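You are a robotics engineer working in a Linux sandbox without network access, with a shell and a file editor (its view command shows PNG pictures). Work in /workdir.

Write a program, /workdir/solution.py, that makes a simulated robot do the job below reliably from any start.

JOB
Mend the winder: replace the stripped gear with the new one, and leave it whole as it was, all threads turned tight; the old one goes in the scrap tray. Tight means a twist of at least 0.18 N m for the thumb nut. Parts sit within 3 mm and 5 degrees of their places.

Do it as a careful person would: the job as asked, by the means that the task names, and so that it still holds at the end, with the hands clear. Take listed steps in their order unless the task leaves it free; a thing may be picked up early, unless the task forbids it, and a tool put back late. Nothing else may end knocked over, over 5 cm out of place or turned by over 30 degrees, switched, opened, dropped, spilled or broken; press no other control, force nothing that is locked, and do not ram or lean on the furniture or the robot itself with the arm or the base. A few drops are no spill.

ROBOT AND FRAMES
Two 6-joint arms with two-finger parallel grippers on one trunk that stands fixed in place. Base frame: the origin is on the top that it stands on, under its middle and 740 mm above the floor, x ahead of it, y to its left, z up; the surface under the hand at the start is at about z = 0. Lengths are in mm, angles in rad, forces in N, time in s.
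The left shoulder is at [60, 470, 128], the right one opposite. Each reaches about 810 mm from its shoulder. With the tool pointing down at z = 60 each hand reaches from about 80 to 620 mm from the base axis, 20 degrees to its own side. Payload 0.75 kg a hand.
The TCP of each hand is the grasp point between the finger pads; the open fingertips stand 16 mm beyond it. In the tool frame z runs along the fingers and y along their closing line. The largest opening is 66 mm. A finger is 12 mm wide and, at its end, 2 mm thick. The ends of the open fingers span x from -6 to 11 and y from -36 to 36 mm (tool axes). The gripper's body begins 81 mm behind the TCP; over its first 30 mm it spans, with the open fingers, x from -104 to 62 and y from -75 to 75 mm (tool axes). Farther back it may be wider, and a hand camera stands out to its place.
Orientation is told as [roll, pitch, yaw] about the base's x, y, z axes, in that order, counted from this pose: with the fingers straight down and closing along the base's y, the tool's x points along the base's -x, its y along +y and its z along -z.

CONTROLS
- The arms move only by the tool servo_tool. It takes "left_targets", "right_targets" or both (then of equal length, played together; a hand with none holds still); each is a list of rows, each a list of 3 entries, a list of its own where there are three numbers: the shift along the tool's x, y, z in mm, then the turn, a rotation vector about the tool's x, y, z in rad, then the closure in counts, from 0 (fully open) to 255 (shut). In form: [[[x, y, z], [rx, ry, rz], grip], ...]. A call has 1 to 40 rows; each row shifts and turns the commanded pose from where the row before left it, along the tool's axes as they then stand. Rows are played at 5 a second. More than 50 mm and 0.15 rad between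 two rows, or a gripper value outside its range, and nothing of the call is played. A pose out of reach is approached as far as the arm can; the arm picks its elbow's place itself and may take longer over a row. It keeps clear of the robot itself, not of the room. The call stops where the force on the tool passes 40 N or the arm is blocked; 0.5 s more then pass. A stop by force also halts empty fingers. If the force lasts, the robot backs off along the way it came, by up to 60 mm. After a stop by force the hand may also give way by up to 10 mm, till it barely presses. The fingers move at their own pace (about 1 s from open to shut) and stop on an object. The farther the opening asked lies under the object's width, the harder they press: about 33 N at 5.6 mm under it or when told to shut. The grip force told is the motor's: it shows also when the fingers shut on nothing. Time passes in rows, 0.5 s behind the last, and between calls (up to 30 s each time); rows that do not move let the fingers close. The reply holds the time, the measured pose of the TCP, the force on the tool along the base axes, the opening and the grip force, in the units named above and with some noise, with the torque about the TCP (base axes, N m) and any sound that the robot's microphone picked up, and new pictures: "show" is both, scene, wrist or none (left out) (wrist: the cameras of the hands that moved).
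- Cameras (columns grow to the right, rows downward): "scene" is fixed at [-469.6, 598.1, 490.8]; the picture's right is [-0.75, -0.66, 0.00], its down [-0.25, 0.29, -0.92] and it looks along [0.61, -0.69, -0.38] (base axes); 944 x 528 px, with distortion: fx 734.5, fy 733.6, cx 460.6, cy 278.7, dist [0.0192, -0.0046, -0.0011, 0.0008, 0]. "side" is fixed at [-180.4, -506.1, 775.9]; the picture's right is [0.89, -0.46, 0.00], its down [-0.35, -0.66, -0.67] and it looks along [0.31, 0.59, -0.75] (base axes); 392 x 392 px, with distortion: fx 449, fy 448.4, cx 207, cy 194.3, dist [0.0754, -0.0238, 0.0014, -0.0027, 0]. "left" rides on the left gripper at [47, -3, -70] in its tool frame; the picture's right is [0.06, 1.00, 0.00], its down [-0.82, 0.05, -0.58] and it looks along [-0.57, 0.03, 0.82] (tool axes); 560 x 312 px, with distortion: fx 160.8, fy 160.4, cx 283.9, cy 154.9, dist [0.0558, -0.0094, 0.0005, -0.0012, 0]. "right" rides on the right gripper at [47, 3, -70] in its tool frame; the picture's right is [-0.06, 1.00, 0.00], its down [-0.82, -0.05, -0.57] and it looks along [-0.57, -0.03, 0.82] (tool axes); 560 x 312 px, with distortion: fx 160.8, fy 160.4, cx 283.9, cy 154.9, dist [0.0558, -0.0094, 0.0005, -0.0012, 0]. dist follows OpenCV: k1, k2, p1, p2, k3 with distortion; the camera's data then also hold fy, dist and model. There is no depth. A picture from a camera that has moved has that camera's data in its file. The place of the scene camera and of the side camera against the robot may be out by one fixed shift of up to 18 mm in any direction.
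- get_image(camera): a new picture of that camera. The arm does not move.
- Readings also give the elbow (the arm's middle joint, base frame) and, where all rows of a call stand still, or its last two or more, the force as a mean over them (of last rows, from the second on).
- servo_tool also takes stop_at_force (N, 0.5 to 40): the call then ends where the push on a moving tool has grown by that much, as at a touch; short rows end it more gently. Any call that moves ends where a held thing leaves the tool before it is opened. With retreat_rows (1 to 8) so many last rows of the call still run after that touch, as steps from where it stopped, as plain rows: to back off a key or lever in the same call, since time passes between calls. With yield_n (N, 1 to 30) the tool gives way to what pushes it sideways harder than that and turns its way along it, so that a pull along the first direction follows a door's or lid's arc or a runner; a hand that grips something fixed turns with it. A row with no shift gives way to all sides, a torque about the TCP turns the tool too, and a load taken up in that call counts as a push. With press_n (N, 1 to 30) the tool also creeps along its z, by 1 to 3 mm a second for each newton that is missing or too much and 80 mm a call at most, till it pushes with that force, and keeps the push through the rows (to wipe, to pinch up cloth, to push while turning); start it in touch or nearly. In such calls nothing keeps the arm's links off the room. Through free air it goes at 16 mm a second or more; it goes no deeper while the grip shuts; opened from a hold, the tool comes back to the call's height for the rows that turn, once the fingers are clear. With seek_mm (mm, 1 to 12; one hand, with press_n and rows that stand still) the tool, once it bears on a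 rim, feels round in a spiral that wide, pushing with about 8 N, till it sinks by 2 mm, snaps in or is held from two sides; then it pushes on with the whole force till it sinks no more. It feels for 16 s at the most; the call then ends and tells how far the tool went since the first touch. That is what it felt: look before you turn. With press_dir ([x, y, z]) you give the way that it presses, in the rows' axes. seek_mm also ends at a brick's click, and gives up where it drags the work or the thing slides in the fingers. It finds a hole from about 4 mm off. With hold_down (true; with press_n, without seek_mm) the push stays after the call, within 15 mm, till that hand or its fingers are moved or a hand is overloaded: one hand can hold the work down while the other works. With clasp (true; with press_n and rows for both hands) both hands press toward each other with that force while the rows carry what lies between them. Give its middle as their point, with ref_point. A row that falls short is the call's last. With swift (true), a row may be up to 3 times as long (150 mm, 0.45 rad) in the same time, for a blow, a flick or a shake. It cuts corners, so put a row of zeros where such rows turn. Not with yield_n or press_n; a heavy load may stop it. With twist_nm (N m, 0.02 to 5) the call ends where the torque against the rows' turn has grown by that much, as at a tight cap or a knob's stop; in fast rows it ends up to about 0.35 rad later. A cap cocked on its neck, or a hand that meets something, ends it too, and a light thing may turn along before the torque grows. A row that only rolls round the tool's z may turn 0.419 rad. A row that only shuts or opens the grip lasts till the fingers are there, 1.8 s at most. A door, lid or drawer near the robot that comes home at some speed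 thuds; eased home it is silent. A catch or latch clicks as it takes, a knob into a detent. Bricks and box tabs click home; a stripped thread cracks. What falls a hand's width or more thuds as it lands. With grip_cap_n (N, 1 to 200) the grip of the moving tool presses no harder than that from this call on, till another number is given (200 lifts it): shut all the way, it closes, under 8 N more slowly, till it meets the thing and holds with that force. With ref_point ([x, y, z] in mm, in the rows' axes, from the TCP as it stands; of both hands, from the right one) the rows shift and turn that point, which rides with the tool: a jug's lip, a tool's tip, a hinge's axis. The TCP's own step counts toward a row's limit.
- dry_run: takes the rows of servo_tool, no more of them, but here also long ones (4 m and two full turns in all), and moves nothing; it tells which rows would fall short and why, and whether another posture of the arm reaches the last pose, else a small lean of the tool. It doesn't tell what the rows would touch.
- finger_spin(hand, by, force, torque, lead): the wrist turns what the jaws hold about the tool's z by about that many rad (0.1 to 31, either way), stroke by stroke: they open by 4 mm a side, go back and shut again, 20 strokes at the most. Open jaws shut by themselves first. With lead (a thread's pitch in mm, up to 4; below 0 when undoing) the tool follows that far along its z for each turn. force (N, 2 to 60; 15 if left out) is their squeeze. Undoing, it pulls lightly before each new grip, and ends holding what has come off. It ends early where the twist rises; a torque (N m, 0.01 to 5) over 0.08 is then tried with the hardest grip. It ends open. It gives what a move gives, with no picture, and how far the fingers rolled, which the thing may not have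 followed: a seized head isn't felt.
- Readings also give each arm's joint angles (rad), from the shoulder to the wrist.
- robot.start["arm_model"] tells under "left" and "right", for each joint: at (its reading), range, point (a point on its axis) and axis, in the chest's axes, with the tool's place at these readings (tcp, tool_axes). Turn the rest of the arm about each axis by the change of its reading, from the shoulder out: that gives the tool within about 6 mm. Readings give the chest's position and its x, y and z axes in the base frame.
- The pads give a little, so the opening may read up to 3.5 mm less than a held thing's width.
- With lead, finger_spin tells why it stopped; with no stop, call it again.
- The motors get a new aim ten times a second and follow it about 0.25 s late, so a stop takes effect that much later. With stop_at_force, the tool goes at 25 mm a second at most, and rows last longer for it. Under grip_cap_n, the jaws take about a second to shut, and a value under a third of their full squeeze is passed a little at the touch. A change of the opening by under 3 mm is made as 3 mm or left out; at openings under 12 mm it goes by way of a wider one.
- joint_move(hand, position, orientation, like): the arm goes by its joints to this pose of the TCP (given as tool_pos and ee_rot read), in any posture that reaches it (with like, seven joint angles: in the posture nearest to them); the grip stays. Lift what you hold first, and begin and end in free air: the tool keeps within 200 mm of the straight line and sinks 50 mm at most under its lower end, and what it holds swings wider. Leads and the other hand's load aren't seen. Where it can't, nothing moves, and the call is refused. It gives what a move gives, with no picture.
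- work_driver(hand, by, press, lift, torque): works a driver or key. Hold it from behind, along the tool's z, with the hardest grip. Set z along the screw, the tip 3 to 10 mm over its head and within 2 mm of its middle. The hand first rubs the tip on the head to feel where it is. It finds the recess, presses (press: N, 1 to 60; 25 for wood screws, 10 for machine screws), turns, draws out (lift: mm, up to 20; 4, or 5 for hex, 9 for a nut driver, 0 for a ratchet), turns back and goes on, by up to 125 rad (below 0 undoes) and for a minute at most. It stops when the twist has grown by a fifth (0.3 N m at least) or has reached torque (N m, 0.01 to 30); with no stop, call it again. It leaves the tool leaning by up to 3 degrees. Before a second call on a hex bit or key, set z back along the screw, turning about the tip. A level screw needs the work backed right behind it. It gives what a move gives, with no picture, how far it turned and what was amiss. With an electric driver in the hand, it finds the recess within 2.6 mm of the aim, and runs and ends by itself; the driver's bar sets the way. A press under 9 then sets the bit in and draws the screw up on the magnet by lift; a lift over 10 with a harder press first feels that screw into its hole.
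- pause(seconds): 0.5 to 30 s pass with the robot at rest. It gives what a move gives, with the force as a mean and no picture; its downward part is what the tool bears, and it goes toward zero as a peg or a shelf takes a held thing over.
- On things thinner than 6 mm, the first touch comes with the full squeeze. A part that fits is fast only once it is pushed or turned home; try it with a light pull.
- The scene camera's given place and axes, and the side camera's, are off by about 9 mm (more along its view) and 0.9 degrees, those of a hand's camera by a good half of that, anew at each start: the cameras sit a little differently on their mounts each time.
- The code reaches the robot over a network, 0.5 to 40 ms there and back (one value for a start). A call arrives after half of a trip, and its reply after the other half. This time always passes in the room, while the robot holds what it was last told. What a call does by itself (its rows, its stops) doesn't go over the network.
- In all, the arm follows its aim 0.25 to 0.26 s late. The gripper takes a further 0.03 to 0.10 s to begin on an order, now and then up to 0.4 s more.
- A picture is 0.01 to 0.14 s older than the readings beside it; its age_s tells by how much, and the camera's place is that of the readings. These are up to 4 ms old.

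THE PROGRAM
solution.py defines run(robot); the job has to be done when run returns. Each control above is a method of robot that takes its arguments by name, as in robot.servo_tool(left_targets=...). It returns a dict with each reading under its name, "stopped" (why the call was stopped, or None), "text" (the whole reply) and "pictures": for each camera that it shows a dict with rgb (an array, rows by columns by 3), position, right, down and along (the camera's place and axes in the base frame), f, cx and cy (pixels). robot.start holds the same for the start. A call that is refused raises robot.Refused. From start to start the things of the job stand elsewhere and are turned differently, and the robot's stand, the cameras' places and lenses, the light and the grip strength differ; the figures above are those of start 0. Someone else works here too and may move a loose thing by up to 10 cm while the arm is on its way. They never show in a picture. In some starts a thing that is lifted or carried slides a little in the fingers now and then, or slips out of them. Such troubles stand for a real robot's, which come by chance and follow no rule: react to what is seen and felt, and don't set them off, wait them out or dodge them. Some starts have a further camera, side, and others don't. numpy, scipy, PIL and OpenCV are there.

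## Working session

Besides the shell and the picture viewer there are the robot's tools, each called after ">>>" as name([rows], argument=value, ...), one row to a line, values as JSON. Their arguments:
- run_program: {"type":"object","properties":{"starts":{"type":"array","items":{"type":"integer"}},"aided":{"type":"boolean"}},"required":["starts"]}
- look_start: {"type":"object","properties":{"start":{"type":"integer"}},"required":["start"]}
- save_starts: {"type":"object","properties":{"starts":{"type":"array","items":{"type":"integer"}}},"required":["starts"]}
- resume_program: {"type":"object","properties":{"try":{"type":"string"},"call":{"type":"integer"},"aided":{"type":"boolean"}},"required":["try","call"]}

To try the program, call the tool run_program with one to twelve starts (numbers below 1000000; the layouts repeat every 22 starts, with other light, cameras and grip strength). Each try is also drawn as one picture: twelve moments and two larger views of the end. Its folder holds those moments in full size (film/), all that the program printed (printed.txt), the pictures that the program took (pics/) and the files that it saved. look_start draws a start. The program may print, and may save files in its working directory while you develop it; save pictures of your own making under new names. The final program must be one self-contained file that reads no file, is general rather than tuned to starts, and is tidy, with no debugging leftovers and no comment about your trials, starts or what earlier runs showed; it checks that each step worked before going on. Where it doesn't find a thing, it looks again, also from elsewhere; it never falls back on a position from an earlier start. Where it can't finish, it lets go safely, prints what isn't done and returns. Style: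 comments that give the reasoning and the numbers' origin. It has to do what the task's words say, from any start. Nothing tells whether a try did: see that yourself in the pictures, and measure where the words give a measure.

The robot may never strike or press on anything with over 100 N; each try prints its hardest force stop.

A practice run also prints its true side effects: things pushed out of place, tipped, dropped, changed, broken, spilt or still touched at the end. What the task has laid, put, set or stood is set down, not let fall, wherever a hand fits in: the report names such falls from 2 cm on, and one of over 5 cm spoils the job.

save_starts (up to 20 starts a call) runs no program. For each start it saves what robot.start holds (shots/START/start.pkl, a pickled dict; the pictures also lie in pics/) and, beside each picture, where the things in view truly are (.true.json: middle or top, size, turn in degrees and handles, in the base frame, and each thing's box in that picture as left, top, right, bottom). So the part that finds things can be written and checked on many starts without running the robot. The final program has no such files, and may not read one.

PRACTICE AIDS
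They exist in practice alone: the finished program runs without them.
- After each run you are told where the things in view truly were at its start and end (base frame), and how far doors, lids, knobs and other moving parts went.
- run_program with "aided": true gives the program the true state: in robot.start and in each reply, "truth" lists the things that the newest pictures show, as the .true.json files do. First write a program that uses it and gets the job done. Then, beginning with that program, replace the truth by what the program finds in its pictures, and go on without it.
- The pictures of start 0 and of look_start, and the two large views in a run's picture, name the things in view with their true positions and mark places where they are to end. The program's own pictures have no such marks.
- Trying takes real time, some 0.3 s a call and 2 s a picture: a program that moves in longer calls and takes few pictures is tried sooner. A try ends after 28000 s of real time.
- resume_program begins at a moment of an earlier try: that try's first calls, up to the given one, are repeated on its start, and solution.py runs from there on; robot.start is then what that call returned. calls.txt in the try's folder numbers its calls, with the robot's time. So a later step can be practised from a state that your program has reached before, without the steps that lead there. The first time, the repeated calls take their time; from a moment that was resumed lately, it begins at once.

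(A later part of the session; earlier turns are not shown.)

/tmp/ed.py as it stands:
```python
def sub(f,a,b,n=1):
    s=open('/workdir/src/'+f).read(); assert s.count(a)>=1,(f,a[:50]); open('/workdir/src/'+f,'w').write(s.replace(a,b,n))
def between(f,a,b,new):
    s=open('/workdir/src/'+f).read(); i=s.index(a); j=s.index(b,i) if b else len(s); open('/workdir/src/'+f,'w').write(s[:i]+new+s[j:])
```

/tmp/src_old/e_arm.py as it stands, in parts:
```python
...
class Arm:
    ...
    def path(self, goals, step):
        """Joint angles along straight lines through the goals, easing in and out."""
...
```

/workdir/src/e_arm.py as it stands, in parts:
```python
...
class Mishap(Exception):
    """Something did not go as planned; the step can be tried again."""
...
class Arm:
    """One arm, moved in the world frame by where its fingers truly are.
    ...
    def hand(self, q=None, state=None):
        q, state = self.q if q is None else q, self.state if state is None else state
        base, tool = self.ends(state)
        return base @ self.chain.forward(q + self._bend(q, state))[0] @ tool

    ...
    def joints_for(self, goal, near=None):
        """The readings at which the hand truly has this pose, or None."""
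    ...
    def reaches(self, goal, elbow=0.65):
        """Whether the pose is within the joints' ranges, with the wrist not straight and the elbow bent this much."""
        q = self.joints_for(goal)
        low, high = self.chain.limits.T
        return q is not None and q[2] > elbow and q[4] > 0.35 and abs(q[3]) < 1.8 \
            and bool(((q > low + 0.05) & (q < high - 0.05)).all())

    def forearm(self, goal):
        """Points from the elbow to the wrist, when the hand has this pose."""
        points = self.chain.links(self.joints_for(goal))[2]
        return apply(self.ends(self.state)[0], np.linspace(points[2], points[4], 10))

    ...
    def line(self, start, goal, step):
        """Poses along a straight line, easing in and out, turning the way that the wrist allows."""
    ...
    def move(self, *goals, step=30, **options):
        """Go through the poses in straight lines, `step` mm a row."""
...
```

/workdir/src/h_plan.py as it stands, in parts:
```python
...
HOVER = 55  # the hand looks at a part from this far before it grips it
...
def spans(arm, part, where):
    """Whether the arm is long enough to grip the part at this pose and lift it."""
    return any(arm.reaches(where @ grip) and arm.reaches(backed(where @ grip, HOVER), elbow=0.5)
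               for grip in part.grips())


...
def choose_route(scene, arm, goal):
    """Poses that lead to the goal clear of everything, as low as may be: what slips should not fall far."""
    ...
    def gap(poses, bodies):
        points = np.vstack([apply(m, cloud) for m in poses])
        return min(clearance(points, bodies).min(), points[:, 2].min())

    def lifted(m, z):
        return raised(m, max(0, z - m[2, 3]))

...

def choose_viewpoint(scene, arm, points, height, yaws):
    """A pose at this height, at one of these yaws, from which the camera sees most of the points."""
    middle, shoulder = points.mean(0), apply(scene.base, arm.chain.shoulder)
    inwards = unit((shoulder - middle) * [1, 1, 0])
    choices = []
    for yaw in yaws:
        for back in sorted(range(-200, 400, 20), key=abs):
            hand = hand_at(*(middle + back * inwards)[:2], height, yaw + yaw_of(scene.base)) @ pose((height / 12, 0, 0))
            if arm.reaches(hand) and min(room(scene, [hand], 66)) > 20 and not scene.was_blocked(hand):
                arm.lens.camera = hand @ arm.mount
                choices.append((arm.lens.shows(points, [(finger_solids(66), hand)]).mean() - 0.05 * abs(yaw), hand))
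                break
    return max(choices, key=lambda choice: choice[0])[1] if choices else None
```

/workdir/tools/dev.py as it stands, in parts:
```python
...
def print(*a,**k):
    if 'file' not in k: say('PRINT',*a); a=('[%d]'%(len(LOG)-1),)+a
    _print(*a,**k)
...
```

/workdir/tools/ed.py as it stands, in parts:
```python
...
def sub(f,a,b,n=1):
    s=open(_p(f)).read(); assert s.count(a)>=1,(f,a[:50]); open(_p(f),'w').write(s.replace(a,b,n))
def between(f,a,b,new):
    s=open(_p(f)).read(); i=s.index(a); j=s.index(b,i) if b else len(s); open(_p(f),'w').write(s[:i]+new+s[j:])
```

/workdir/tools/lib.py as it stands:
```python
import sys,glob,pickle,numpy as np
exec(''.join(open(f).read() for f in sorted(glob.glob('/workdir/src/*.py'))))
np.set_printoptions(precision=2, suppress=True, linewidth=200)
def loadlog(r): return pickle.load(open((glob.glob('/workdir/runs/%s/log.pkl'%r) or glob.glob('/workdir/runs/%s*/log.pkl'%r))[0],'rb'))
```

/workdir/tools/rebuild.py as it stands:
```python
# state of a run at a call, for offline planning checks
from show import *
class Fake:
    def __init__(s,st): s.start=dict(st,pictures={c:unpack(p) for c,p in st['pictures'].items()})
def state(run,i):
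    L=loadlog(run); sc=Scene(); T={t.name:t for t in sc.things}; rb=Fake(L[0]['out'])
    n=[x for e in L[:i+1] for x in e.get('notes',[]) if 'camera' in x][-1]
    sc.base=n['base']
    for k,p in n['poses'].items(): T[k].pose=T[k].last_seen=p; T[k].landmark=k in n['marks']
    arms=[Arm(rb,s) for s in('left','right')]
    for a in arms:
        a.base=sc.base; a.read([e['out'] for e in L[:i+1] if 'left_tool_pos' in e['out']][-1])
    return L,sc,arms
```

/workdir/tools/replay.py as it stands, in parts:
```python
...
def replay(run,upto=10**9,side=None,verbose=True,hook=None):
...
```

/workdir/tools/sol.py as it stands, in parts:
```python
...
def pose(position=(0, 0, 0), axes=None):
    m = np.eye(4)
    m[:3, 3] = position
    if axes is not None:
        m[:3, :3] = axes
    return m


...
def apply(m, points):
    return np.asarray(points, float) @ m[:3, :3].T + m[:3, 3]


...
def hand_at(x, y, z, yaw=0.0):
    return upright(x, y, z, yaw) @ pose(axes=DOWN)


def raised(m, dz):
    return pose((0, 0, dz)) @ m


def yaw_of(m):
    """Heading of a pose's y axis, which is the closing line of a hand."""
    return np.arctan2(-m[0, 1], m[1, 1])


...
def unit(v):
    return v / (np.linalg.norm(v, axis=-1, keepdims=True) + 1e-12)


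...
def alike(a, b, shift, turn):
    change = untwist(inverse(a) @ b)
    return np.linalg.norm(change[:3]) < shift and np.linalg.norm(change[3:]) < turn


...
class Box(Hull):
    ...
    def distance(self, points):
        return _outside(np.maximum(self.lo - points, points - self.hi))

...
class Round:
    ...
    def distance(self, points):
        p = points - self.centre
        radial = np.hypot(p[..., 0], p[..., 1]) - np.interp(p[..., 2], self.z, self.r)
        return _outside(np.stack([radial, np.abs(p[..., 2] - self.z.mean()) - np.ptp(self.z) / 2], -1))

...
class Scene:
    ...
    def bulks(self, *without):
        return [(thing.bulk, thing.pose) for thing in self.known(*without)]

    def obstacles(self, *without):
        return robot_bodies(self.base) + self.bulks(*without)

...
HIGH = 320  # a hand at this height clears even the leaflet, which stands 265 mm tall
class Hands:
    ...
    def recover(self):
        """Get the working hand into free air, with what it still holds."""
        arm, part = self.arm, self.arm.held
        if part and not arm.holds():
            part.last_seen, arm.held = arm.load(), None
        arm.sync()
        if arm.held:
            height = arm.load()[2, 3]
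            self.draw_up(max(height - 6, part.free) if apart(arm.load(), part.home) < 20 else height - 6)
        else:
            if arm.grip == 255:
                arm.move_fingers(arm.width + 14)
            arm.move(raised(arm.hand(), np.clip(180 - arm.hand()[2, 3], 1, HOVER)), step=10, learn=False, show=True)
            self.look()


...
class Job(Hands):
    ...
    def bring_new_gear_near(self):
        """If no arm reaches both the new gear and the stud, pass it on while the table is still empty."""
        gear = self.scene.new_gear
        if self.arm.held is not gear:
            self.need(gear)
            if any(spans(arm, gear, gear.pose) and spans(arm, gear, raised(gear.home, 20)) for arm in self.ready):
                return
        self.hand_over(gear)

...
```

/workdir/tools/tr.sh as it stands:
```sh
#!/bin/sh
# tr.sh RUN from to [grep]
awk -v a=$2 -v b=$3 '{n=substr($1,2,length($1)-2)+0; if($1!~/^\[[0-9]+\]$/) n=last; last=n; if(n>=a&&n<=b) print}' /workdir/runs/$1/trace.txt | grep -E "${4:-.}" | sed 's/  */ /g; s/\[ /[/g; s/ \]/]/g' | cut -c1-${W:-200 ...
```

```bash
cd /workdir; cat src/g_scene.py; cat tools/replay.py tools/dev.py; W=200 tools/tr.sh 028_start53 150 185
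```

```text
# ---------------------------------------------------------------- what is known, and what is seen

# How far a thing may be from where it is looked for: shifts and turns along and about x, y and z.
RESTING = np.diag([4, 4, 1.5, 0.02, 0.02, 0.09])
TUMBLED = np.diag([4, 4, 4, 0.15, 0.15, 0.15])
ON_SHAFT = np.diag([0.5, 0.5, 3.5, 0.07, 0.07, 0.09])  # a push fit that has not snapped can lean by 6 degrees
SLIDING = np.diag([3, 0.4, 3, 0.01, 0.12, 0.085])  # between the pads, about their middle


class Scene:
    """The things on the table, in the world frame."""

    def __init__(self):
        self.frame, self.tray, self.leaflet = make_frame(), make_tray(), make_leaflet()
        self.cone, self.crank, self.nut, self.cover = make_cone(), make_crank(), make_nut(), make_cover()
        self.old_gear, self.new_gear = make_gear("stripped gear", "yellow"), make_gear("new gear", "white")
        self.outer = [self.cover, self.nut, self.crank, self.cone]
        self.things = [self.frame, self.tray, self.leaflet, self.old_gear, self.new_gear] + self.outer
        self.whole = Thing("winder", [solid.moved(part.home[:3, 3]) for part in self.outer
                                      for solid in part.solids if solid.colour] + self.frame.solids[:1])
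        self.base = np.eye(4)
        self.blocked = []  # poses that the hand could not get down to

    def place_winder(self):
        self.frame.pose, self.frame.landmark = np.eye(4), True
        for part in self.outer + [self.old_gear]:
            part.seen_at(part.home)
            part.untouched, part.landmark = False, part in self.outer

    def known(self, *without):
        return [thing for thing in self.things if thing.pose is not None and thing not in without]

    def distance(self, arm, where):
        return apart(self.base @ pose(arm.chain.shoulder), where)

    def was_blocked(self, hand):
        """How often the hand has failed to get to about this pose."""
        return sum(apart(hand, other) < 25 and alike(hand, other, 80, 0.2) for other in self.blocked)

    def bulks(self, *without):
        return [(thing.bulk, thing.pose) for thing in self.known(*without)]

    def obstacles(self, *without):
        return robot_bodies(self.base) + self.bulks(*without)

    def blockers(self, arm, *without):
        """What may hide something from this arm's camera."""
        bodies = [(finger_solids(arm.width), arm.hand())]
        if arm.held and arm.held not in without:
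            bodies.append((arm.held.bulk, arm.load()))
        return bodies + [(thing.opaque, thing.pose) for thing in self.known(*without)]

    def floor_at(self, point, thing):
        """The height of what lies under a point."""
        tops = [solid.top + other.pose[2, 3] for other in self.known(thing, self.leaflet) for solid in other.bulk
                if solid.distance(np.r_[apply(inverse(other.pose), point)[:2], solid.top]) < 0.1]
        return max(tops, default=0.0)

    def level(self, thing, where):
        """The pose in which a thing stands squarely on what lies under it."""
        return upright(*where[:2, 3], self.floor_at(where[:3, 3], thing), yaw_of(where)) @ thing.rests[0]

    def starts(self, thing, point_at):
        """Poses to try for a patch, each as a place on a level floor and a way to lie there.

        point_at(z) is where the line of sight to the patch has the height z. A part
        may also have fallen over, lie on another thing, or be on its shaft.
        """
        def turns(rest):
            return np.arange(0, 2 * np.pi, np.pi / 12) if thing.period > Teeth.PITCH or 0.1 < tilt_of(rest) < 3 else [0]

        handled, found = not thing.untouched, []
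        floors = {self.floor_at(point_at(z), thing) for z in range(0, 70, 5)} if handled else {0}
        for floor, rest in itertools.product(floors, thing.rests if handled else thing.rests[:1]):
            middle = apply(rest, thing.middle)
            point = point_at(floor + middle[2])
            if not handled or self.floor_at(point, thing) == floor:
                found += [(upright(*point[:2], floor, yaw), pose((*-middle[:2], 0)) @ rest) for yaw in turns(rest)]
        for z in np.arange(thing.home[2, 3], thing.entry + 2, 4) if handled else ():
            if apart(pose(point_at(z + thing.middle[2])), thing.home) < np.hypot(*thing.middle[:2]) + thing.radius / 2:
                found += [(upright(*thing.home[:2, 3], z, yaw), np.eye(4)) for yaw in turns(thing.home)]
        return found

    def find(self, arm, shot, thing):
        """Poses at which the thing's patch of colour fits the shot, the best first."""
        covers = self.blockers(arm, *self.known()) + robot_bodies(self.base)
        if self.leaflet in self.known(thing):
            covers.append((self.leaflet.bulk, self.leaflet.pose))
        others = [] if thing is self.whole else self.known(thing, self.leaflet)
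        view = View(shot, covers, [(other.solids, other.pose) for other in others])
        return [where for overlap, where in view.find(thing, self.starts) if overlap > 0.5][:5]

    def fix(self, arm, shot, rough=False):
        """Correct the arm's idea of itself by the winder's outline. Tells whether that showed."""
        camera, before, slope = arm.predict()
        shot.camera = start = camera
        landmarks = [thing for thing in self.known() if thing.landmark]
        if rough:
            found = self.find(arm, shot, self.whole)
            if not found:
                return False
            start = found[0] @ camera
        blockers = self.blockers(arm, *landmarks)

        # The camera is held still and the winder moved instead: `where` is the camera, moved along.
        def edges_at(where):
            shift = where @ inverse(camera)
            return outline(shot, [(thing.solids, shift @ thing.pose) for thing in landmarks], blockers)

        wide = (8, 5) if rough or np.trace(before[:3, :3]) > 9 else ()
        fit = align(shot, edges_at, start, camera, before, wide + (4, 2.5, 1.5, 1.5))
        if fit.count > 130 and fit.match < 0.6:  # the arm may be farther off than it thinks
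            more = 0.1 * arm.FIRST_DOUBT
            wider = before + slope @ more @ slope.T
            points, tangents, _ = edges_at(start)
            again = best_of(align(shot, edges_at, shift @ start, camera, wider, (5, 4, 2.5, 1.5, 1.5))
                            for shift in likely_shifts(shot, points[::3], tangents[::3], (30, 30, 12), (2, 2, 4)))
            if again.match > max(fit.match + 0.15, 0.65):
                fit, before, arm.doubt = again, wider, arm.doubt + more
        if fit.match > GOOD_MATCH:
            arm.correct(untwist(inverse(fit.pose) @ camera), before, fit.covariance, slope)
            shot.camera, shot.fixed = arm.hand() @ arm.mount, True
        return shot.fixed

    def fit(self, arm, shot, thing, where, freedom=RESTING):
        """Align a thing's outline near a pose."""
        level = self.level(thing, where)
        if isinstance(thing, Part) and thing.on_shaft(where):
            where, freedom = upright(*thing.home[:2, 3], where[2, 3], yaw_of(where)), ON_SHAFT
        else:
            where = level if alike(where, level, 8, 0.1) else where  # lest errors add up from look to look
            freedom = carried(freedom, pose(axes=where[:3, :3]))
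        fit = align_thing(shot, thing, where, freedom, self.blockers(arm, thing))
        sunk = -apply(fit.pose, thing.cloud)[:, 2].min()  # one camera tells the distance least well
        fit.pose = raised(fit.pose, max(0, sunk - 1.2))
        return fit

    def locate(self, arm, shot, thing):
        """Measure a thing where it is thought to be, or else anywhere in the shot. Tells whether it shows."""
        fits = [] if thing.pose is None else [self.fit(arm, shot, thing, thing.pose)]
        if not any(fit.match > SURE_MATCH for fit in fits):
            fits += [self.fit(arm, shot, thing, where) for where in self.find(arm, shot, thing)]
        best = best_of(fits)
        if best and best.match < SURE_MATCH and isinstance(thing, Part):  # it may lean on something
            best = preferred(best, self.fit(arm, shot, thing, best.pose, TUMBLED))
        if best is None or best.match < GOOD_MATCH:
            return False
        thing.seen_at(best.pose if thing.pose is None else thing.turned_like(best.pose, thing.pose))
        return True

    def check_grasp(self, arm, shot):
        """Measure how the held part sits in the fingers; it may have slid."""
        part, load = arm.held, arm.load()

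        def fit_with(freedom):
            return align_thing(shot, part, load, carried(freedom, inverse(PADS) @ arm.grasp),
                               [(finger_solids(arm.width), arm.hand())])

        fit = fit_with(SLIDING)
        if fit.match < SURE_MATCH:
            fit = preferred(fit, fit_with(2.5 * SLIDING))
        elif tilt_of(inverse(load) @ fit.pose) * part.radius < 1:  # so slight a lean cannot be told from a shift
            fit = fit_with(SLIDING * [1, 1, 1, 1, 0.02, 1])
        if fit.match > GOOD_MATCH:
            arm.grasp = inverse(arm.hand()) @ part.turned_like(fit.pose, load)
        arm.slid = fit.match < GOOD_MATCH or not part.well_held(arm.grasp)


# replay the fixes of a run through the current filter
from show import *
from rebuild import Fake
import builtins
def replay(run,upto=10**9,side=None,verbose=True,hook=None):
    L=loadlog(run); sc=Scene(); T={t.name:t for t in sc.things}; rb=Fake(L[0]['out'])
    arms={s:Arm(rb,s) for s in('left','right')}; ready=set(); first=True; res=[]
    G=globals(); 
    for i,e in enumerate(L[:upto+1]):
        ns=[x for x in e.get('notes',[]) if 'camera' in x]
        if not ns: continue
        n=ns[-1]; a=arms[n['side']]
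        if first:
            for b in arms.values(): b.base=n['base']
            first=False
        if side and n['side']!=side: continue
        sc.base=n['base']
        for t in sc.things: t.pose=n['poses'].get(t.name); t.landmark=t.name in n['marks']
        a.read([x['out'] for x in L[:i+1] if n['side']+'_tool_pos' in x['out']][-1])
        a.held=T.get(n['held']); a.grasp=n['grasp']
        s=Shot(unpack(e['out']['pictures'][n['side']])); h0=a.hand(); FIT.clear()
        if hook: hook(i,sc,a,s)
        ok=sc.fix(a,s,rough=a not in ready)
        if ok: ready.add(a)
        h=a.hand(); f=FIT[-1] if FIT else None
        res.append((i,ok,[(x.match,x.count) for x in FIT],h[:3,3]-h0[:3,3],h[:3,3]-n['hand'][:3,3]))
        if verbose: print(i,a.side[0],ok,' '.join('%.2f/%d'%(x.match,x.count) for x in FIT),'hand',h[:3,3].round(1),'moved',(h[:3,3]-h0[:3,3]).round(1),'%.1fdeg'%np.degrees(np.linalg.norm(untwist(inverse(h)@h0)[3:])),'vs run',(h[:3,3]-n['hand'][:3,3]).round(1),'age',e['out']['pictures'][n['side']].get('age_s'))
    return L,sc,arms,res
import lib
FIT=[]; _al=lib.align
def _w(*a,**k):
    r=_al(*a,**k); FIT.append(r); return r
lib.align=_w
if __name__=='__main__':
    replay(sys.argv[1],int(sys.argv[2]),sys.argv[3] if len(sys.argv)>3 else None)


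# ======== development harness ========
import pickle, time, sys, io, traceback, gzip
np.set_printoptions(precision=2, suppress=True, linewidth=200)
LOG=[]; RESUME=None; QUIET=[False]; GUARD=False; TRACE=[]; STOP_AFTER=None; JOB=[]
def pack(o):
    o=dict(o)
    if o.get('pictures'): o['pictures']={c:dict(p,rgb=cv2.imencode('.png',p['rgb'])[1]) for c,p in o['pictures'].items()}
    return o
def unpack(o):
    o=dict(o)
    if o.get('pictures'): o['pictures']={c:dict(p,rgb=cv2.imdecode(p['rgb'],1) if p['rgb'].ndim<3 else p['rgb']) for c,p in o['pictures'].items()}
    return o
class Spy:
    def __init__(s,robot):
        s._r=robot; s._old=pickle.load(open('/workdir/runs/%s/log.pkl'%RESUME[0],'rb'))[:RESUME[1]+1] if RESUME else []
        s.start=unpack(s._old[0]['out']) if s._old else robot.start; s.Refused=robot.Refused; s.truth={}; s._see(s.start); LOG.append(dict(name='start',out=pack(s.start),args={})); QUIET[0]=bool(s._old)
    def _see(s,o):
        for t in o.get('truth',[]): s.truth[t['name']]=dict(t,call=len(LOG))
    def __getattr__(s,n):
        def f(*a,**k):
            i=len(LOG)
            if i<len(s._old):
                e=s._old[i]; o=unpack(e['out']); assert e['name']==n,('replay',i,n,e['name'])
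                for h in('left_targets','right_targets'):
                    if h in k:
                        d=np.abs(np.sum([r[0] for r in k[h]],0)-np.sum([r[0] for r in e['args'][h]],0)).max()
                        if d>.3: TRACE.append('replay differs %d %.1f'%(i,d))
            else:
                QUIET[0]=False
                try: o=getattr(s._r,n)(*a,**k)
                except s.Refused as e: say('REFUSED',n,e); raise
            s._see(o); LOG.append(dict(name=n,args=k,out=pack(o)))
            for l in o['text'].split('\n'):
                if l and not l.startswith(('t:','left','right','chest','taken','stops so far')): say('  >',l[:300])
            return o
        return f
def say(*a):
    b=io.StringIO(); print(f'[{len(LOG)-1}]',*a,file=b,end=''); TRACE.append(b.getvalue())
def note(**k): LOG[-1].setdefault('notes',[]).append(k)
def brief(m): return 'None' if m is None else '%s yaw %.1f tilt %.1f'%(m[:3,3].round(1),np.degrees(yaw_of(m)),np.degrees(tilt_of(m)))
NAMES={'cover':'gear cover'}
def truth_of(thing):
    j=JOB[0]; T=j.robot.truth; t=T.get(NAMES.get(thing.name,thing.name))
    if not t or t['call']!=len(LOG)-1 or 'centre' not in t: return ''
    if len(JOB)<2: JOB.append(np.r_[[x for x in LOG[0]['out']['truth'] if x['name']=='thumb nut'][0]['centre'][:2],0])
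    return '| TRUE %s yaw %.0f tilt %.0f z %s'%(np.array(t['centre'])-JOB[1],wrap(t['yaw']+90,360),t['tilt'],t['foot_top_z'])
def wrapm(cls,name,after=None,before=None):
    f=getattr(cls,name) if cls else globals()[name]
    def g(*a,**k):
        if before: before(*a,**k)
        t0=time.process_time(); r=f(*a,**k); CPU[name]=CPU.get(name,0)+time.process_time()-t0
        if after: after(r,*a,**k)
        return r
    if cls: setattr(cls,name,g)
    else: globals()[name]=g
CPU={}; FIT=[None]; H0=[None]
def _al(r,*a,**k): FIT[0]=r
wrapm(None,'align',_al); wrapm(None,'align_thing',_al)
def _fb(s,arm,*a,**k): H0[0]=arm.hand(); FIT[0]=None
def _fa(r,s,arm,shot,**k):
    h=arm.hand(); f=FIT[0]
    say('fix',arm.side[0],r,'%.2f/%d'%(f.match,f.count) if f else '-','hand',h[:3,3].round(1),'yaw %.2f'%yaw_of(h),'moved',(h[:3,3]-H0[0][:3,3]).round(1),'%.1fdeg'%np.degrees(np.linalg.norm(untwist(inverse(h)@H0[0])[3:])))
    note(camera=shot.camera,hand=h,mount=arm.mount,width=arm.width,side=arm.side,poses={t.name:t.pose for t in s.known()},marks=[t.name for t in s.known() if t.landmark],held=arm.held and arm.held.name,grasp=arm.grasp,base=s.base)
wrapm(Scene,'fix',_fa,_fb)
FITS=[]
wrapm(Scene,'fit',lambda r,*a:FITS.append(r))
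def _loc(r,s,arm,shot,t):
    f=max(FITS,key=lambda f:f.match,default=None)
    say('  track',t.name,r,' '.join('%.2f/%d'%(x.match,x.count) for x in FITS),brief(t.pose if r else f and f.pose),truth_of(t))
    if f: note(track=t.name,pose=f.pose,ok=r)
wrapm(Scene,'locate',_loc,lambda *a:FITS.clear())
wrapm(View,'find',lambda r,s,t,f:say('  find',t.name,[('%.2f'%v,w[:3,3].round().tolist(),round(np.degrees(tilt_of(w)))) for v,w in r[:4]]))
wrapm(Scene,'check_grasp',lambda r,s,arm,shot:(say('  grasp',arm.held.name,'%.2f'%FIT[0].match,'in hand',arm.grasp[:3,3].round(1),'lean',np.degrees(arm.grasp[:2,2]).round(1),'w',arm.width,'load',brief(arm.load()),truth_of(arm.held)),note(track=arm.held.name,pose=arm.load(),ok=True)))
def st(arm): return 'hand %s yaw %.2f w %.1f F %s Tz %.2f'%(arm.hand()[:3,3].round(1),yaw_of(arm.hand()),arm.width,arm.force,arm.torque[2])+(' load %s'%arm.load()[:3,3].round(1) if arm.held else '')
wrapm(Arm,'settle',lambda r,s,g,*a,**k:say('settle %.1f'%r,st(s)))
wrapm(Arm,'move',lambda r,s,*g,**k:say('move',len(g),'miss',(s.hand()[:3,3]-g[-1][:3,3]).round(1),st(s)))
wrapm(Arm,'roll',lambda r,s,a,*b,**k:say('roll %.2f'%a,r,st(s)))
wrapm(Arm,'bear_down',lambda r,s,a:say('bear',a,st(s))); wrapm(Arm,'touch',lambda r,s,a:say('touch %.1f'%a,st(s)))
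wrapm(Arm,'move_fingers',lambda r,s,a,**k:say('fingers',a,'gf',s.reply[s.side+'_grasp_force'],st(s)))
for n in('choose_grip','choose_route','choose_viewpoint','choose_turn'): wrapm(None,n)
wrapm(None,'choose_spot',lambda r,s,arms,p,*a:say('spot',p.name,brief(r)))
wrapm(Arm,'dip',lambda r,s,a:say('dip %.1f'%a,st(s)))
wrapm(Arm,'seek',lambda r,s,*a:say('seek',st(s)))
wrapm(Arm,'sync',lambda r,s:say('sync',st(s)))
wrapm(Arm,'relax',lambda r,s:say('relax',st(s)))
wrapm(None,'find_mount',lambda r,s,nom,w:say('mount',r[:3,3]))
class Enough(BaseException): pass
def _step(s,name,step):
    say('=====',name,'t=%.0f'%s.arm.reply['t'])
    if STOP_AFTER and name.startswith(STOP_AFTER): raise Enough
wrapm(Job,'attempt',None,_step)
wrapm(Job,'__init__',None,lambda s,r:JOB.append(s))
_print=print
def print(*a,**k):
    if 'file' not in k: say('PRINT',*a); a=('[%d]'%(len(LOG)-1),)+a
    _print(*a,**k)
_run=run
def run(robot):
    try: (globals().get('main') or _run)(Spy(robot))
    except Enough: pass
    except Exception: print(traceback.format_exc()[-1500:])
    finally:
        say('cpu',{k:round(v,1) for k,v in CPU.items()}); say('band',[a.band.round(3).tolist() for a in JOB[0].arms] if JOB else '')
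        pickle.dump(LOG,open('log.pkl','wb')); open('trace.txt','w').write('\n'.join(TRACE)+'\n')
[167] touch 55.0 hand [-0.5 1.7 46.5] yaw 1.27 w 20.6 F [10.6 20.1 11.3] Tz 0.00 load [-0.4 -0.8 17.7]
[168] fix r True 0.72/166 hand [0.1 1.9 46.3] yaw 1.27 moved [0.7 0.3 -0.2] 0.2deg
[168] grasp new gear 0.81 in hand [2.2 -0. 28.7] lean [0.1 -0.5] w 20.6 load [0.1 -0.7 17.7] yaw 72.0 tilt 1.2 | TRUE [0. 0. 29.] yaw 18 tilt 1 z [17.0, 40.0]
[169] relax hand [0.1 2. 46.4] yaw 1.27 w 20.6 F [-3. -8.4 -4.7] Tz 0.04 load [0.1 -0.6 17.8]
[170] fingers 38 gf 0.1 hand [-0.3 2.1 46.5] yaw 1.27 w 38.4 F [5.4 12.6 1.8] Tz 0.02
[171] move 1 miss [-0.9 -0.4 -0.9] hand [-2.5 2.5 100.6] yaw 1.27 w 38.4 F [-10.5 -24.7 -6.] Tz 0.01
[171] fix r True 0.80/212 hand [-2.7 2.4 99.9] yaw 1.27 moved [-0.3 -0. -0.6] 0.1deg
[171] track new gear True 0.97/141 [0.2 -0.6 18.] yaw 72.0 tilt 0.8 | TRUE [0. 0. 29.] yaw 18 tilt 0 z [18.0, 40.0]
[171] ===== fitting the cover t=322
[171] PRINT While fitting the cover: no clear way leads there.
[172] sync hand [-4.2 2.4 94.8] yaw 1.28 w 38.4 F [-2.3 -3.9 1.7] Tz 0.00
[172] PRINT While fitting the cover: a pose is out of reach.
[173] sync hand [-4.7 1.8 90.1] yaw 1.28 w 38.4 F [-1. -2.4 2.8] Tz -0.03
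[173] PRINT While fitting the cover: a pose is out of reach.
[174] sync hand [-4.9 1.2 85.2] yaw 1.28 w 38.4 F [1.4 3.2 4.9] Tz 0.01
[174] PRINT While fitting the cover: a pose is out of reach.
[175] sync hand [-5.1 0.3 79.1] yaw 1.28 w 38.4 F [-5.2 -12.4 0.2] Tz 0.00
[175] PRINT While fitting the cover: a pose is out of reach.
[176] sync hand [-5.7 -0.9 72.9] yaw 1.28 w 38.4 F [-1.2 -2.7 2.1] Tz 0.00
[176] PRINT While fitting the cover: a pose is out of reach.
[177] sync hand [-6.3 -2.2 66.] yaw 1.28 w 38.4 F [-7.7 -18.5 -2.4] Tz 0.02
[177] PRINT While fitting the cover: a pose is out of reach.
[178] sync hand [-6.4 -2.7 61.2] yaw 1.28 w 38.4 F [1.7 2.3 4.1] Tz -0.02
[178] PRINT While fitting the cover: a pose is out of reach.
[179] sync hand [-7.3 -4.3 54.2] yaw 1.28 w 38.4 F [-4. -8.3 0.8] Tz -0.02
[179] PRINT While fitting the cover: a pose is out of reach.
[180] sync hand [-7.4 -4.9 49.7] yaw 1.28 w 38.4 F [0.4 1. 4.5] Tz 0.04
[181] move 1 miss [0.1 0.1 2.1] hand [-7.3 -4.8 106.8] yaw 1.28 w 38.4 F [-5.6 -13.6 -1.9] Tz 0.02
[181] fix r True 0.85/216 hand [-7.2 -4.4 107.5] yaw 1.28 moved [0.1 0.4 0.7] 0.1deg
[181] PRINT While fitting the cover: no clear way leads there.
[182] sync hand [-7.7 -4.9 101.3] yaw 1.28 w 38.4 F [-2.3 -6.4 1.4] Tz 0.01
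[182] PRINT While giving up: a pose is out of reach.
[182] PRINT While giving up: no clear way leads there.
[182] PRINT Stopped, as it went wrong too often. Not done: fitting the cover; screwing the thumb nut tight; fitting the crank; fitting the yarn cone; taking the hands away.
[182] cpu {'align': 4.9, 'find_mount': 1.2, '__init__': 1.2, 'sync': 0.0, 'choose_route': 5.2, 'move': 2.0, 'find': 2.5, 'fix': 5.0, 'align_thing': 2.2, 'fit': 1.4, 'locate': 2.3, 'choose_viewpoint': 
[182] band [[[-0.002, -0.0], [-0.032, 0.006], [-0.018, -0.003], [-0.001, 0.003], [-0.004, 0.005], [-0.009, -0.003]], [[0.001, 0.003], [-0.033, 0.003], [-0.019, 0.002], [-0.003, -0.0], [-0.004, 0.006],
```

```bash
cd /workdir; cat src/c_parts.py
```

```text
# ---------------------------------------------------------------- the things
# Sizes are in mm, measured in the hand camera's pictures. The world frame stands
# on the table under the winder's stud, with y towards the crank.

DRIVE_AT, SPINDLE_AT, GUIDE_AT = (0, 60), (0, -45), (28.5, -108)
PLATE_TOP, PIN_TOP, STUD_TOP, DRIVE_TOP, SPINDLE_TOP = 16, 58, 68, 76, 70
TRAY_FLOOR = 4
THREAD_PITCH = 1.25
PADS = pose((2, 0, 11))  # where the pads bear, in the tool frame


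class Thing:
    """Something on the table. `pose` is None while its place is not known.

    `solids` is what the camera sees, `bulk` what the hand must keep away from.
    The first solid has the colour by which the thing is looked for. `rests` are
    the ways it can lie on a level floor, and it looks alike after a turn by `period`.
    """

    def __init__(self, name, solids, bulk=None, period=2 * np.pi):
        self.name, self.solids, self.period = name, solids, period
        self.opaque = solids  # what hides other things
        self.bulk = bulk or [solid for solid in solids if solid.colour]
        self.colour = solids[0].colour
        self.cloud = np.vstack([solid.cloud() for solid in solids if solid.colour])
        self.middle = np.vstack([solid.cloud() for solid in solids if solid.colour == self.colour]).mean(0)
        self.radius = np.linalg.norm(self.cloud - self.middle, axis=1).max()
        self.rests = [np.eye(4)]
        self.pose = self.last_seen = None
        self.untouched = True  # then it stands upright on the bare table, even if someone has moved it
        self.landmark = False  # whether it is known well enough to tell where a camera is

    def lying(self, turn):
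        """Its pose on the floor when turned by this rotation vector."""
        axes = rotation(turn)
        return pose((0, 0, -(self.cloud @ axes.T)[:, 2].min()), axes)

    def turned_like(self, where, other):
        """The pose that looks just like `where` and is turned most nearly like `other`."""
        turn = yaw_of(inverse(where) @ other)
        return where @ upright(0, 0, 0, turn - (wrap(turn, self.period) if self.period else 0))

    def seen_at(self, where):
        self.pose = self.last_seen = where


class Part(Thing):
    """A part of the winder. Its frame lies at its foot, on the axis by which it is fitted.

    Its foot is free of the shafts above the height `free`, and its bore meets them at
    `entry`. It is gripped where it is `width` thick, the fingertips `tips` above its foot.
    """

    def __init__(self, name, solids, home, free, width, tips, period=2 * np.pi):
        super().__init__(name, solids, period=period)
        self.home, self.tips = home, tips
        self.free = self.entry = free
        self.waists = [((0, 0, tips + 4), width)] * 2  # the round places by which it is held, upright and fallen
        self.play = 16  # of the open fingers round it
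        self.offset = 2  # the middle of the pads is 2 mm off the TCP
        self.leeway = (7, 7, 0.2)  # how far it may slide in the fingers: across them, along them, and in angle
        self.hub_top = max(solid.top for solid in solids if isinstance(solid, Round) and not solid.centre.any())
        self.grip_yaws = np.radians(np.arange(-180, 180, 15))
        self.loyalty = np.inf if period > Teeth.PITCH else 0  # how much merit it is worth to keep its turn
        self.proud = 3  # how far above its place it may be seen when it has been put on
        self.snapped = False  # whether it has been heard to snap home since it was last lifted
        self.fallen = False

    @property
    def waist(self):
        return self.waists[self.fallen][0]

    @property
    def width(self):
        return self.waists[self.fallen][1]

    @property
    def opening(self):
        return min(self.width + self.play, 66)

    def may_fall(self, waist, width, *turns):
        """Note the other ways in which it can lie, and where it is gripped then."""
        self.waists[1] = (waist, width)
        self.rests += [self.lying(turn) for turn in turns]

    def seen_at(self, where):
        super().seen_at(where)
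        self.fallen = bool(where[2, :3] @ self.rests[0][2, :3] < np.cos(0.45))

    def grips(self):
        """Poses of the hand in the part's frame."""
        if self.fallen:
            return list(self.leaning_grips())
        return [hand_at(0, 0, self.tips + 16, yaw) @ pose((-self.offset, 0, 0)) for yaw in self.grip_yaws]

    def leaning_grips(self):
        """Grips on the fallen part: the closing line level, the hand leaning with its camera on top."""
        x, y, z = self.pose[:3, 2]
        floor = apply(self.pose, self.cloud)[:, 2].min()
        yaws = np.arctan2(y, x) + np.arange(0, 2 * np.pi, np.pi / 6 if abs(z) > 0.97 else np.pi)
        for yaw, lean in itertools.product(yaws, np.radians([0, 15, 30, 38, 45, 52])):
            hand = hand_at(*apply(self.pose, self.waist), yaw) @ twist([0, 0, 0, 0, lean, 0]) @ inverse(PADS)
            lowest = apply(hand, finger_cloud(0))[:, 2].min()
            yield inverse(self.pose) @ raised(hand, max(0, floor + 1 - lowest))

    def well_held(self, grasp):
        x, _, z = apply(grasp, (0, 0, self.tips)) - (self.offset, 0, 16)
        return not self.fallen and bool((np.abs([x, z, np.pi - tilt_of(grasp)]) < self.leeway).all())

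    def on_shaft(self, where):
        return apart(where, self.home) < 4 and where[2, 3] < self.entry + 2 and tilt_of(where) < 0.2


def make_frame():
    """The winder without its loose parts: plate, shafts, stud and yarn guide."""
    plate = Box((-57.5, 57.5), (-124.5, 124.5), (0, 14.5), "wood")  # its outline lies under a chamfer
    axles = [Round(6.85, (27, DRIVE_TOP), at=DRIVE_AT, rims=(False, True)),
             Round(6.85, (27, SPINDLE_TOP), at=SPINDLE_AT, rims=(False, True)),
             Round(4, (27, PIN_TOP), rims=(False, False)), Round(3, (PIN_TOP, STUD_TOP), rims=(False, True))]
    bores = [Bore(4, DRIVE_TOP, DRIVE_AT), Bore(4, SPINDLE_TOP, SPINDLE_AT)]
    gears = [Round(36, (PLATE_TOP, 27), at=DRIVE_AT), Round(21, (PLATE_TOP, 27), at=SPINDLE_AT)]
    guide = Round(8, (PLATE_TOP, 142), at=GUIDE_AT)  # as thick as the eye on its top
    board = Box((-57.5, 57.5), (-124.5, 124.5), (0, PLATE_TOP))
    return Thing("winder", [plate] + axles + bores, [board, guide] + axles + gears)


def make_cone():
    solids = [Round((18, 15.2), (15.3, 77.4), "white", rims=(True, False)), Round((15.2, 13.1), (77.4, 81.1), "white"),
              Round(27.1, (12.3, 15.3), "white"), Round(13.3, (0, 12.3), "white")]
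    cone = Part("yarn cone", solids, upright(*SPINDLE_AT, 58), SPINDLE_TOP, 31.5, 54, period=0)
    cone.play, cone.loyalty, cone.proud = 20, 8, 5  # white on white, its height is seen least well
    cone.may_fall((0, 0, 56), 31.5, (0.92, 0, 0), (1.76, 0, 0))  # on its flange, and its foot or its top
    return cone


def make_crank():
    knob = partial(Round, colour="wood", at=(0, 45))
    solids = [Round(11.8, (0, 19.1), "black"), Box((-6.6, 6.6), (9.8, 51), (13.3, 19.1), "black"),
              knob((5, 8.45), (19.1, 23.5), rims=(True, False)), knob((8.45, 9.5), (23.5, 42)),
              knob((9.5, 6), (42, 47.5), rims=(False, True))]
    crank = Part("crank", solids, upright(*DRIVE_AT, 64), DRIVE_TOP, 23.8, 4.5)
    crank.grip_yaws = np.radians([-105, -90, -75, 75, 90, 105])  # across its arm
    crank.rests = [crank.lying((-0.3, 0, 0))]  # it cannot stand on its hub, but leans on its arm
    crank.may_fall((0, 45, 33), 18.5, (0, 1.52, 0), (0, -1.52, 0), (2.64, 0, 0))
    return crank


def make_nut():
    solids = [Round(13.1, (0, 11.8), "yellow"), Mouth(4.1, 11.8), Mouth(4.1, 0, way=-1)]
    nut = Part("thumb nut", solids, upright(0, 0, 58.4), STUD_TOP, 26.4, 3.5, period=0)
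    nut.play, nut.offset, nut.leeway = 14, 0, (2.2, 4, 0.1)  # it has to lie on the axis of the wrist
    nut.may_fall((0, 0, 5.9), 26.4, (1.57, 0, 0))  # upside down it looks no different
    return nut


def make_cover():
    solids = [Box((-43.95, 43.95), (-74, 104), (0, 27.2), "teal"), Round(13.3, (27.2, 42.1), "teal"),
              Mouth(4.2, 42.1), Mouth(8.3, 27.2, DRIVE_AT), Mouth(8.3, 27.2, SPINDLE_AT)]
    cover = Part("cover", solids, upright(0, 0, 16.3), DRIVE_TOP, 26.6, 30.5)
    cover.entry = DRIVE_TOP - 23  # it is hollow up to its lid
    cover.may_fall((0, 0, 36), 26.6, (0, 1.57, 0), (0, -1.57, 0))
    return cover


def make_gear(name, colour):
    solids = [Teeth((0, 9), colour), Round(11, (9, 21.5), colour), Mouth(4.2, 21.5), Mouth(4.2, 0, way=-1)]
    gear = Part(name, solids, upright(0, 0, 18), STUD_TOP, 22, 12.5, period=Teeth.PITCH)
    gear.may_fall((0, 0, 4.5), 54, (1.57, 0, 0), (2.5, 0, 0), (np.pi, 0, 0))
    return gear


def make_tray():
    walls = [Box((s * 48.5 - 1.5, s * 48.5 + 1.5), (-60, 60), (0, 22)) for s in (-1, 1)]
    walls += [Box((-50, 50), (s * 58.5 - 1.5, s * 58.5 + 1.5), (0, 22)) for s in (-1, 1)]
    floor = Box((-50, 50), (-60, 60), (0, TRAY_FLOOR))
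    tray = Thing("scrap tray", [Box((-49, 49), (-59, 59), (0, 22), "red")], walls + [floor], np.pi)
    tray.opaque = tray.bulk
    return tray


def make_leaflet():
    """An A3 sheet on a stand, known by its picture of the winder. Its x runs up the sheet."""
    solids = [Box((24, 76), (-145, -40), (0.1, 0.2), "teal"), Box((16, 85), (-175, -27), (0, 0.1), "wood"),
              Box((0, 297), (-210, 210), (-2, 0))]
    leaflet = Thing("leaflet", solids, [Box((0, 297), (-210, 210), (-110, 0))])
    leaflet.rests = [pose(axes=rotation((0, -np.radians(62), 0)))]
    return leaflet


def robot_bodies(base):
    """The trunk with its leaning pole, and round each arm's foot the column where its hand cannot go."""
    feet = [Round(55, (0, 50)), Round(45, (50, 120))]
    for y in (-470, 470):
        feet += [Round(105, (0, 20), at=(60, y)), Round(95, (20, 450), at=(60, y))]
    pole = pose((0, 0, 100), rotation((0, -0.38, 0)))
    return [(feet, base), ([Round(25, (0, 500))], base @ pole)]


def finger_solids(width):
    """The fingers and their knuckles in the tool frame, at this opening."""
    solids = []
    for s in (-1, 1):
        inner, far = ([0, -s, -0.1], -width / 2 - 1.6), ([-1, 0, 0.363], 6.7)
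        finger = [inner, far, ([0, s, 0.44], width / 2 + 8.9), ([1, 0, 0.197], 12.2), ([0, 0, 1], 16)]
        knuckle = [inner, far, ([1, 0, 0], 16), ([0, 0, 1], -18)]
        solids += [Hull(*zip(*finger)), Hull(*zip(*knuckle))]
    return solids


def finger_edges(width):
    """Points and tangents, in the tool frame, on each finger's back, both sides of its pad, and its end."""
    points, tangents = [], []
    for s in (-1, 1):
        half = s * width / 2
        for tip, way, lengths in (((9, half + 1.87 * s, 16), (0.197, 0.44 * s, -1), np.linspace(2, 34, 12)),
                                  ((-0.9, half, 16), (-0.363, 0.1 * s, -1), np.linspace(2, 50, 14)),
                                  ((8.7, half + 0.35 * s, 16), (-0.36, 0.097 * s, -1), np.linspace(16, 50, 10)),
                                  ((0, half, 16), (1, 0, 0), np.linspace(1, 6, 3))):
            points.append(tip + np.outer(lengths, way))
            tangents.append(np.tile(way, (len(lengths), 1)))
    return np.vstack(points), np.vstack(tangents)


def finger_cloud(width):
    """Points on the fingers in the tool frame. They widen from the tip as in finger_edges."""
    points = []
    for up in (0, 6, 14, 24, 36, 50, 65, 81):
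        inner, outer = width / 2 + 0.1 * up, width / 2 + min(2 + 0.44 * up, 33)
        for x in np.linspace(-2 - 0.363 * up, 10 + 0.197 * up, 2 + up // 20):
            points += [(x, s * y, 16 - up) for s in (-1, 1) for y in (inner, outer)]
    return np.array(points)


# Within the bounds that the robot's description gives, the gripper is a cross: the rail of
# the fingers and a camera on either side of it. The wrist stands above them.
HAND_CLOUD = np.vstack([Box((-30, 30), (-75, 75), (-116, -81)).cloud(), Box((30, 64), (-16, 16), (-104, -64)).cloud(),
                        Box((-104, -30), (-28, 28), (-160, -105)).cloud(), Round(48, (-230, -125)).cloud()])
```

```bash
cd /workdir/tools; cat > /tmp/t1.py <<'E'
from replay import *
L,sc,arms,res=replay('028_start53',171,verbose=False)
a=arms['right']; 
print(a.state.round(3)); print(a.q, sc.distance(a,a.hand()), sc.distance(arms['left'],a.hand()))
h=a.hand()
for dz in range(0,130,10):
    q=a.joints_for(raised(h,dz)); print(h[2,3]+dz, None if q is None else q.round(2))
b=Arm(Fake(L[0]['out']),'right')
for d in range(400,620,20):
    row=[]
    for el in (0.65,0.5,0.4,0.2):
        zs=[z for z in range(0,400,5) if b.reaches(hand_at(b.chain.shoulder[0]+d*0.5,b.chain.shoulder[1]+d*0.866,z,0.5),el)]
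        row.append(max(zs) if zs else None)
    print(d,row)
print(b.chain.limits)
E
python3 /tmp/t1.py 2>&1 | tail -40 || true; cd /workdir/tools; cp /tmp/t1.py t1.py; python3 t1.py; rm t1.py; cd ..; for r in runs/02[458]_*; do echo $r $(grep -c "fix r" $r/trace.txt) $(grep -c "fix l" $r/trace.txt) $(grep "grasp new gear" $r/trace.txt | wc -l); done
```

```text
Traceback (most recent call last):
  File "/tmp/t1.py", line 1, in <module>
    from replay import *
ModuleNotFoundError: No module named 'replay'
[  0.01   0.01  -0.01  -0.04  -0.01   0.01  -0.     0.01   6.33 -15.59   0.08  -0.43   0.07   0.24  -0.    -0.     0.    -0.17  -0.05   0.22  -0.     0.    -0.  ]
[ 1.16  0.88  0.6   0.01  1.68 -0.12] 558.7271725994387 471.35153541433635
99.92306018673597 [ 1.16  0.88  0.6   0.01  1.68 -0.12]
109.92306018673597 [ 1.16  0.89  0.54  0.01  1.73 -0.12]
119.92306018673597 [ 1.16  0.91  0.47  0.01  1.78 -0.12]
129.92306018673597 [ 1.16  0.94  0.37  0.01  1.85 -0.13]
139.92306018673597 None
149.92306018673597 None
159.92306018673597 None
169.92306018673597 None
179.92306018673597 None
189.92306018673597 None
199.92306018673597 None
209.92306018673597 None
219.92306018673597 None
400 [355, 355, 355, 355]
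420 [340, 345, 345, 345]
440 [320, 330, 330, 330]
460 [295, 310, 315, 315]
480 [270, 285, 290, 295]
500 [240, 255, 260, 270]
520 [205, 225, 230, 235]
540 [165, 185, 195, 200]
560 [110, 140, 150, 155]
580 [35, 75, 90, 100]
600 [None, None, None, None]
[[-3.05  3.05]
 [-1.82  1.22]
 [ 0.03  3.11]
 [-3.05  3.05]
 [-1.83  2.2 ]
 [-3.05  3.05]]
runs/024_start1 3 90 4
runs/024_start13 11 4 3
runs/024_start15 3 94 5
runs/024_start19 10 100 6
runs/024_start21 3 91 4
runs/024_start28 7 91 4
runs/024_start29 3 102 4
runs/024_start3 9 90 6
runs/025_start13 27 67 4
runs/025_start44 27 77 4
runs/025_start45 3 91 5
runs/025_start46 3 101 5
runs/025_start47 9 91 6
runs/025_start48 9 96 6
runs/025_start49 9 91 6
runs/025_start50 3 113 4
runs/025_start51 3 91 5
runs/025_start52 9 90 6
runs/025_start53 6 22 0
runs/025_start54 3 90 4
runs/028_start44 27 68 4
runs/028_start50 3 90 4
runs/028_start53 12 43 4
runs/028_start55 9 90 6
runs/028_start56 3 90 4
runs/028_start57 27 68 4
runs/028_start58 11 83 4
runs/028_start59 3 93 5
runs/028_start60 27 68 4
runs/028_start61 3 98 4
runs/028_start62 9 90 6
runs/028_start63 3 106 4
```

```bash
cd /workdir/tools; cat > /tmp/ed1.py <<'E'
import sys; sys.path.insert(0,'/workdir/tools')
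from ed import *
sub('e_arm','''    def forearm(self, goal):''','''    def lifted(self, hand, height):
        """The pose raised by this height, or as far as the arm is long."""
        poses = (raised(hand, h) for h in np.arange(height, 0, -6))
        return next((m for m in poses if self.reaches(m, elbow=0.4)), hand)

    def forearm(self, goal):''')
between('h_plan','''    def lifted(m, z):''','''def choose_viewpoint''','''    def at_least(m, z):
        return raised(m, max(0, z - m[2, 3]))

    def climb(m, z):
        """Straight up to this height; where the arm is too short for that, on towards the shoulder."""
        top, highest = at_least(m, z), arm.lifted(m, z - m[2, 3])
        if highest[2, 3] > z - 1:
            return [top]
        inwards = unit((apply(scene.base, arm.chain.shoulder) - m[:3, 3]) * [1, 1, 0])
        nearer = (pose(d * inwards) @ top for d in range(20, 300, 20))
        return [highest, next((m for m in nearer if arm.reaches(m, elbow=0.5)), top)]

    corners = [pose((a[0, 3], b[1, 3], 0), m[:3, :3]) for a, b in ((here, goal), (goal, here)) for m in (here, goal)]
    # As a last resort the robot's own body is left to the robot, which keeps clear of it.
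    demands = [(13, scene.obstacles()), (4, scene.obstacles()), (4, scene.bulks())]
    for (wanted, bodies), z in itertools.product(demands, np.arange(min(here[2, 3], goal[2, 3]), 345, 12)):
        up, down = climb(here, z), climb(goal, z)[::-1]  # nothing overhangs, so straight up and down is free
        for via in [[]] + [[at_least(corner, z)] for corner in corners]:
            way = up + via + down
            if gap(way, bodies) > wanted and all(arm.reaches(m, elbow=0.4) for m in way if not alike(m, here, 1, 1)) \\
                    and all(gap(arm.line(a, b, 12), bodies) > wanted for a, b in zip(way, way[1:])):
                stops = [here] + way + [goal]
                return [b for a, b in zip(stops, stops[1:]) if not alike(a, b, 1e-3, 1e-5)] or [goal]
    raise Mishap("no clear way leads there")


''')
sub('i_job','''            arm.move(raised(arm.hand(), np.clip(180 - arm.hand()[2, 3], 1, HOVER)), step=10, learn=False, show=True)
''','''            arm.move(arm.lifted(arm.hand(), min(180 - arm.hand()[2, 3], HOVER)), step=10, learn=False, show=True)
''')
sub('j_steps','''            if any(spans(arm, gear, gear.pose) and spans(arm, gear, raised(gear.home, 20)) for arm in self.ready):
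''','''            over_shafts = raised(gear.home, 100)
            if any(spans(arm, gear, gear.pose) and spans(arm, gear, over_shafts) for arm in self.ready):
''')
E
python3 /tmp/ed1.py; cat ed.py; cd ..; tools/build.sh /tmp/e0.py; sed -n '/^def choose_route/,/^def choose_viewpoint/p' src/h_plan.py; cd tools; cat > t1.py <<'E'
from replay import *
import time
L,sc,arms,res=replay('028_start53',171,verbose=False)
a=arms['right']; a.grip=110; a.held=None
sh=a.chain.shoulder
t=time.time()
r=choose_route(sc,a,sc.base@hand_at(sh[0]+240,sh[1],HIGH))
print(time.time()-t)
for m in r: print(m[:3,3].round(), yaw_of(m), a.joints_for(m).round(2))
print(a.lifted(a.hand(),55)[:3,3], a.lifted(a.hand(),-5)[:3,3])
E
python3 t1.py
```

```text
def _p(f): return '/workdir/src/'+f+('' if f.endswith('.py') else '.py')
def sub(f,a,b,n=1):
    s=open(_p(f)).read(); assert s.count(a)>=1,(f,a[:50]); open(_p(f),'w').write(s.replace(a,b,n))
def between(f,a,b,new):
    s=open(_p(f)).read(); i=s.index(a); j=s.index(b,i) if b else len(s); open(_p(f),'w').write(s[:i]+new+s[j:])
def choose_route(scene, arm, goal):
    """Poses that lead to the goal clear of everything, as low as may be: what slips should not fall far."""
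    here = arm.hand()
    cloud = [finger_cloud(max(arm.width, 66 * (1 - arm.grip / 255))), HAND_CLOUD]
    cloud = np.vstack(cloud + ([apply(arm.grasp, arm.held.cloud)] if arm.held else []))

    def gap(poses, bodies):
        points = np.vstack([apply(m, cloud) for m in poses])
        return min(clearance(points, bodies).min(), points[:, 2].min())

    def at_least(m, z):
        return raised(m, max(0, z - m[2, 3]))

    def climb(m, z):
        """Straight up to this height; where the arm is too short for that, on towards the shoulder."""
        top, highest = at_least(m, z), arm.lifted(m, z - m[2, 3])
        if highest[2, 3] > z - 1:
            return [top]
        inwards = unit((apply(scene.base, arm.chain.shoulder) - m[:3, 3]) * [1, 1, 0])
        nearer = (pose(d * inwards) @ top for d in range(20, 300, 20))
        return [highest, next((m for m in nearer if arm.reaches(m, elbow=0.5)), top)]

    corners = [pose((a[0, 3], b[1, 3], 0), m[:3, :3]) for a, b in ((here, goal), (goal, here)) for m in (here, goal)]
    # As a last resort the robot's own body is left to the robot, which keeps clear of it.
    demands = [(13, scene.obstacles()), (4, scene.obstacles()), (4, scene.bulks())]
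    for (wanted, bodies), z in itertools.product(demands, np.arange(min(here[2, 3], goal[2, 3]), 345, 12)):
        up, down = climb(here, z), climb(goal, z)[::-1]  # nothing overhangs, so straight up and down is free
        for via in [[]] + [[at_least(corner, z)] for corner in corners]:
            way = up + via + down
            if gap(way, bodies) > wanted and all(arm.reaches(m, elbow=0.4) for m in way if not alike(m, here, 1, 1)) \
                    and all(gap(arm.line(a, b, 12), bodies) > wanted for a, b in zip(way, way[1:])):
                stops = [here] + way + [goal]
                return [b for a, b in zip(stops, stops[1:]) if not alike(a, b, 1e-3, 1e-5)] or [goal]
    raise Mishap("no clear way leads there")


def choose_viewpoint(scene, arm, points, height, yaws):
1.2992451190948486
[ -3.   2. 124.] 1.2721798309044052 [ 1.16  0.92  0.44  0.01  1.8  -0.12]
[-10. -16. 148.] 1.2721798309044052 [ 1.16  0.77  0.65  0.01  1.75 -0.12]
[  36. -515.  320.] 0.017046681038476542 [ 0.01 -0.26  1.54  0.04  1.88 -0.01]
[ -2.75   2.41 124.92] [-2.75  2.41 99.92]
```

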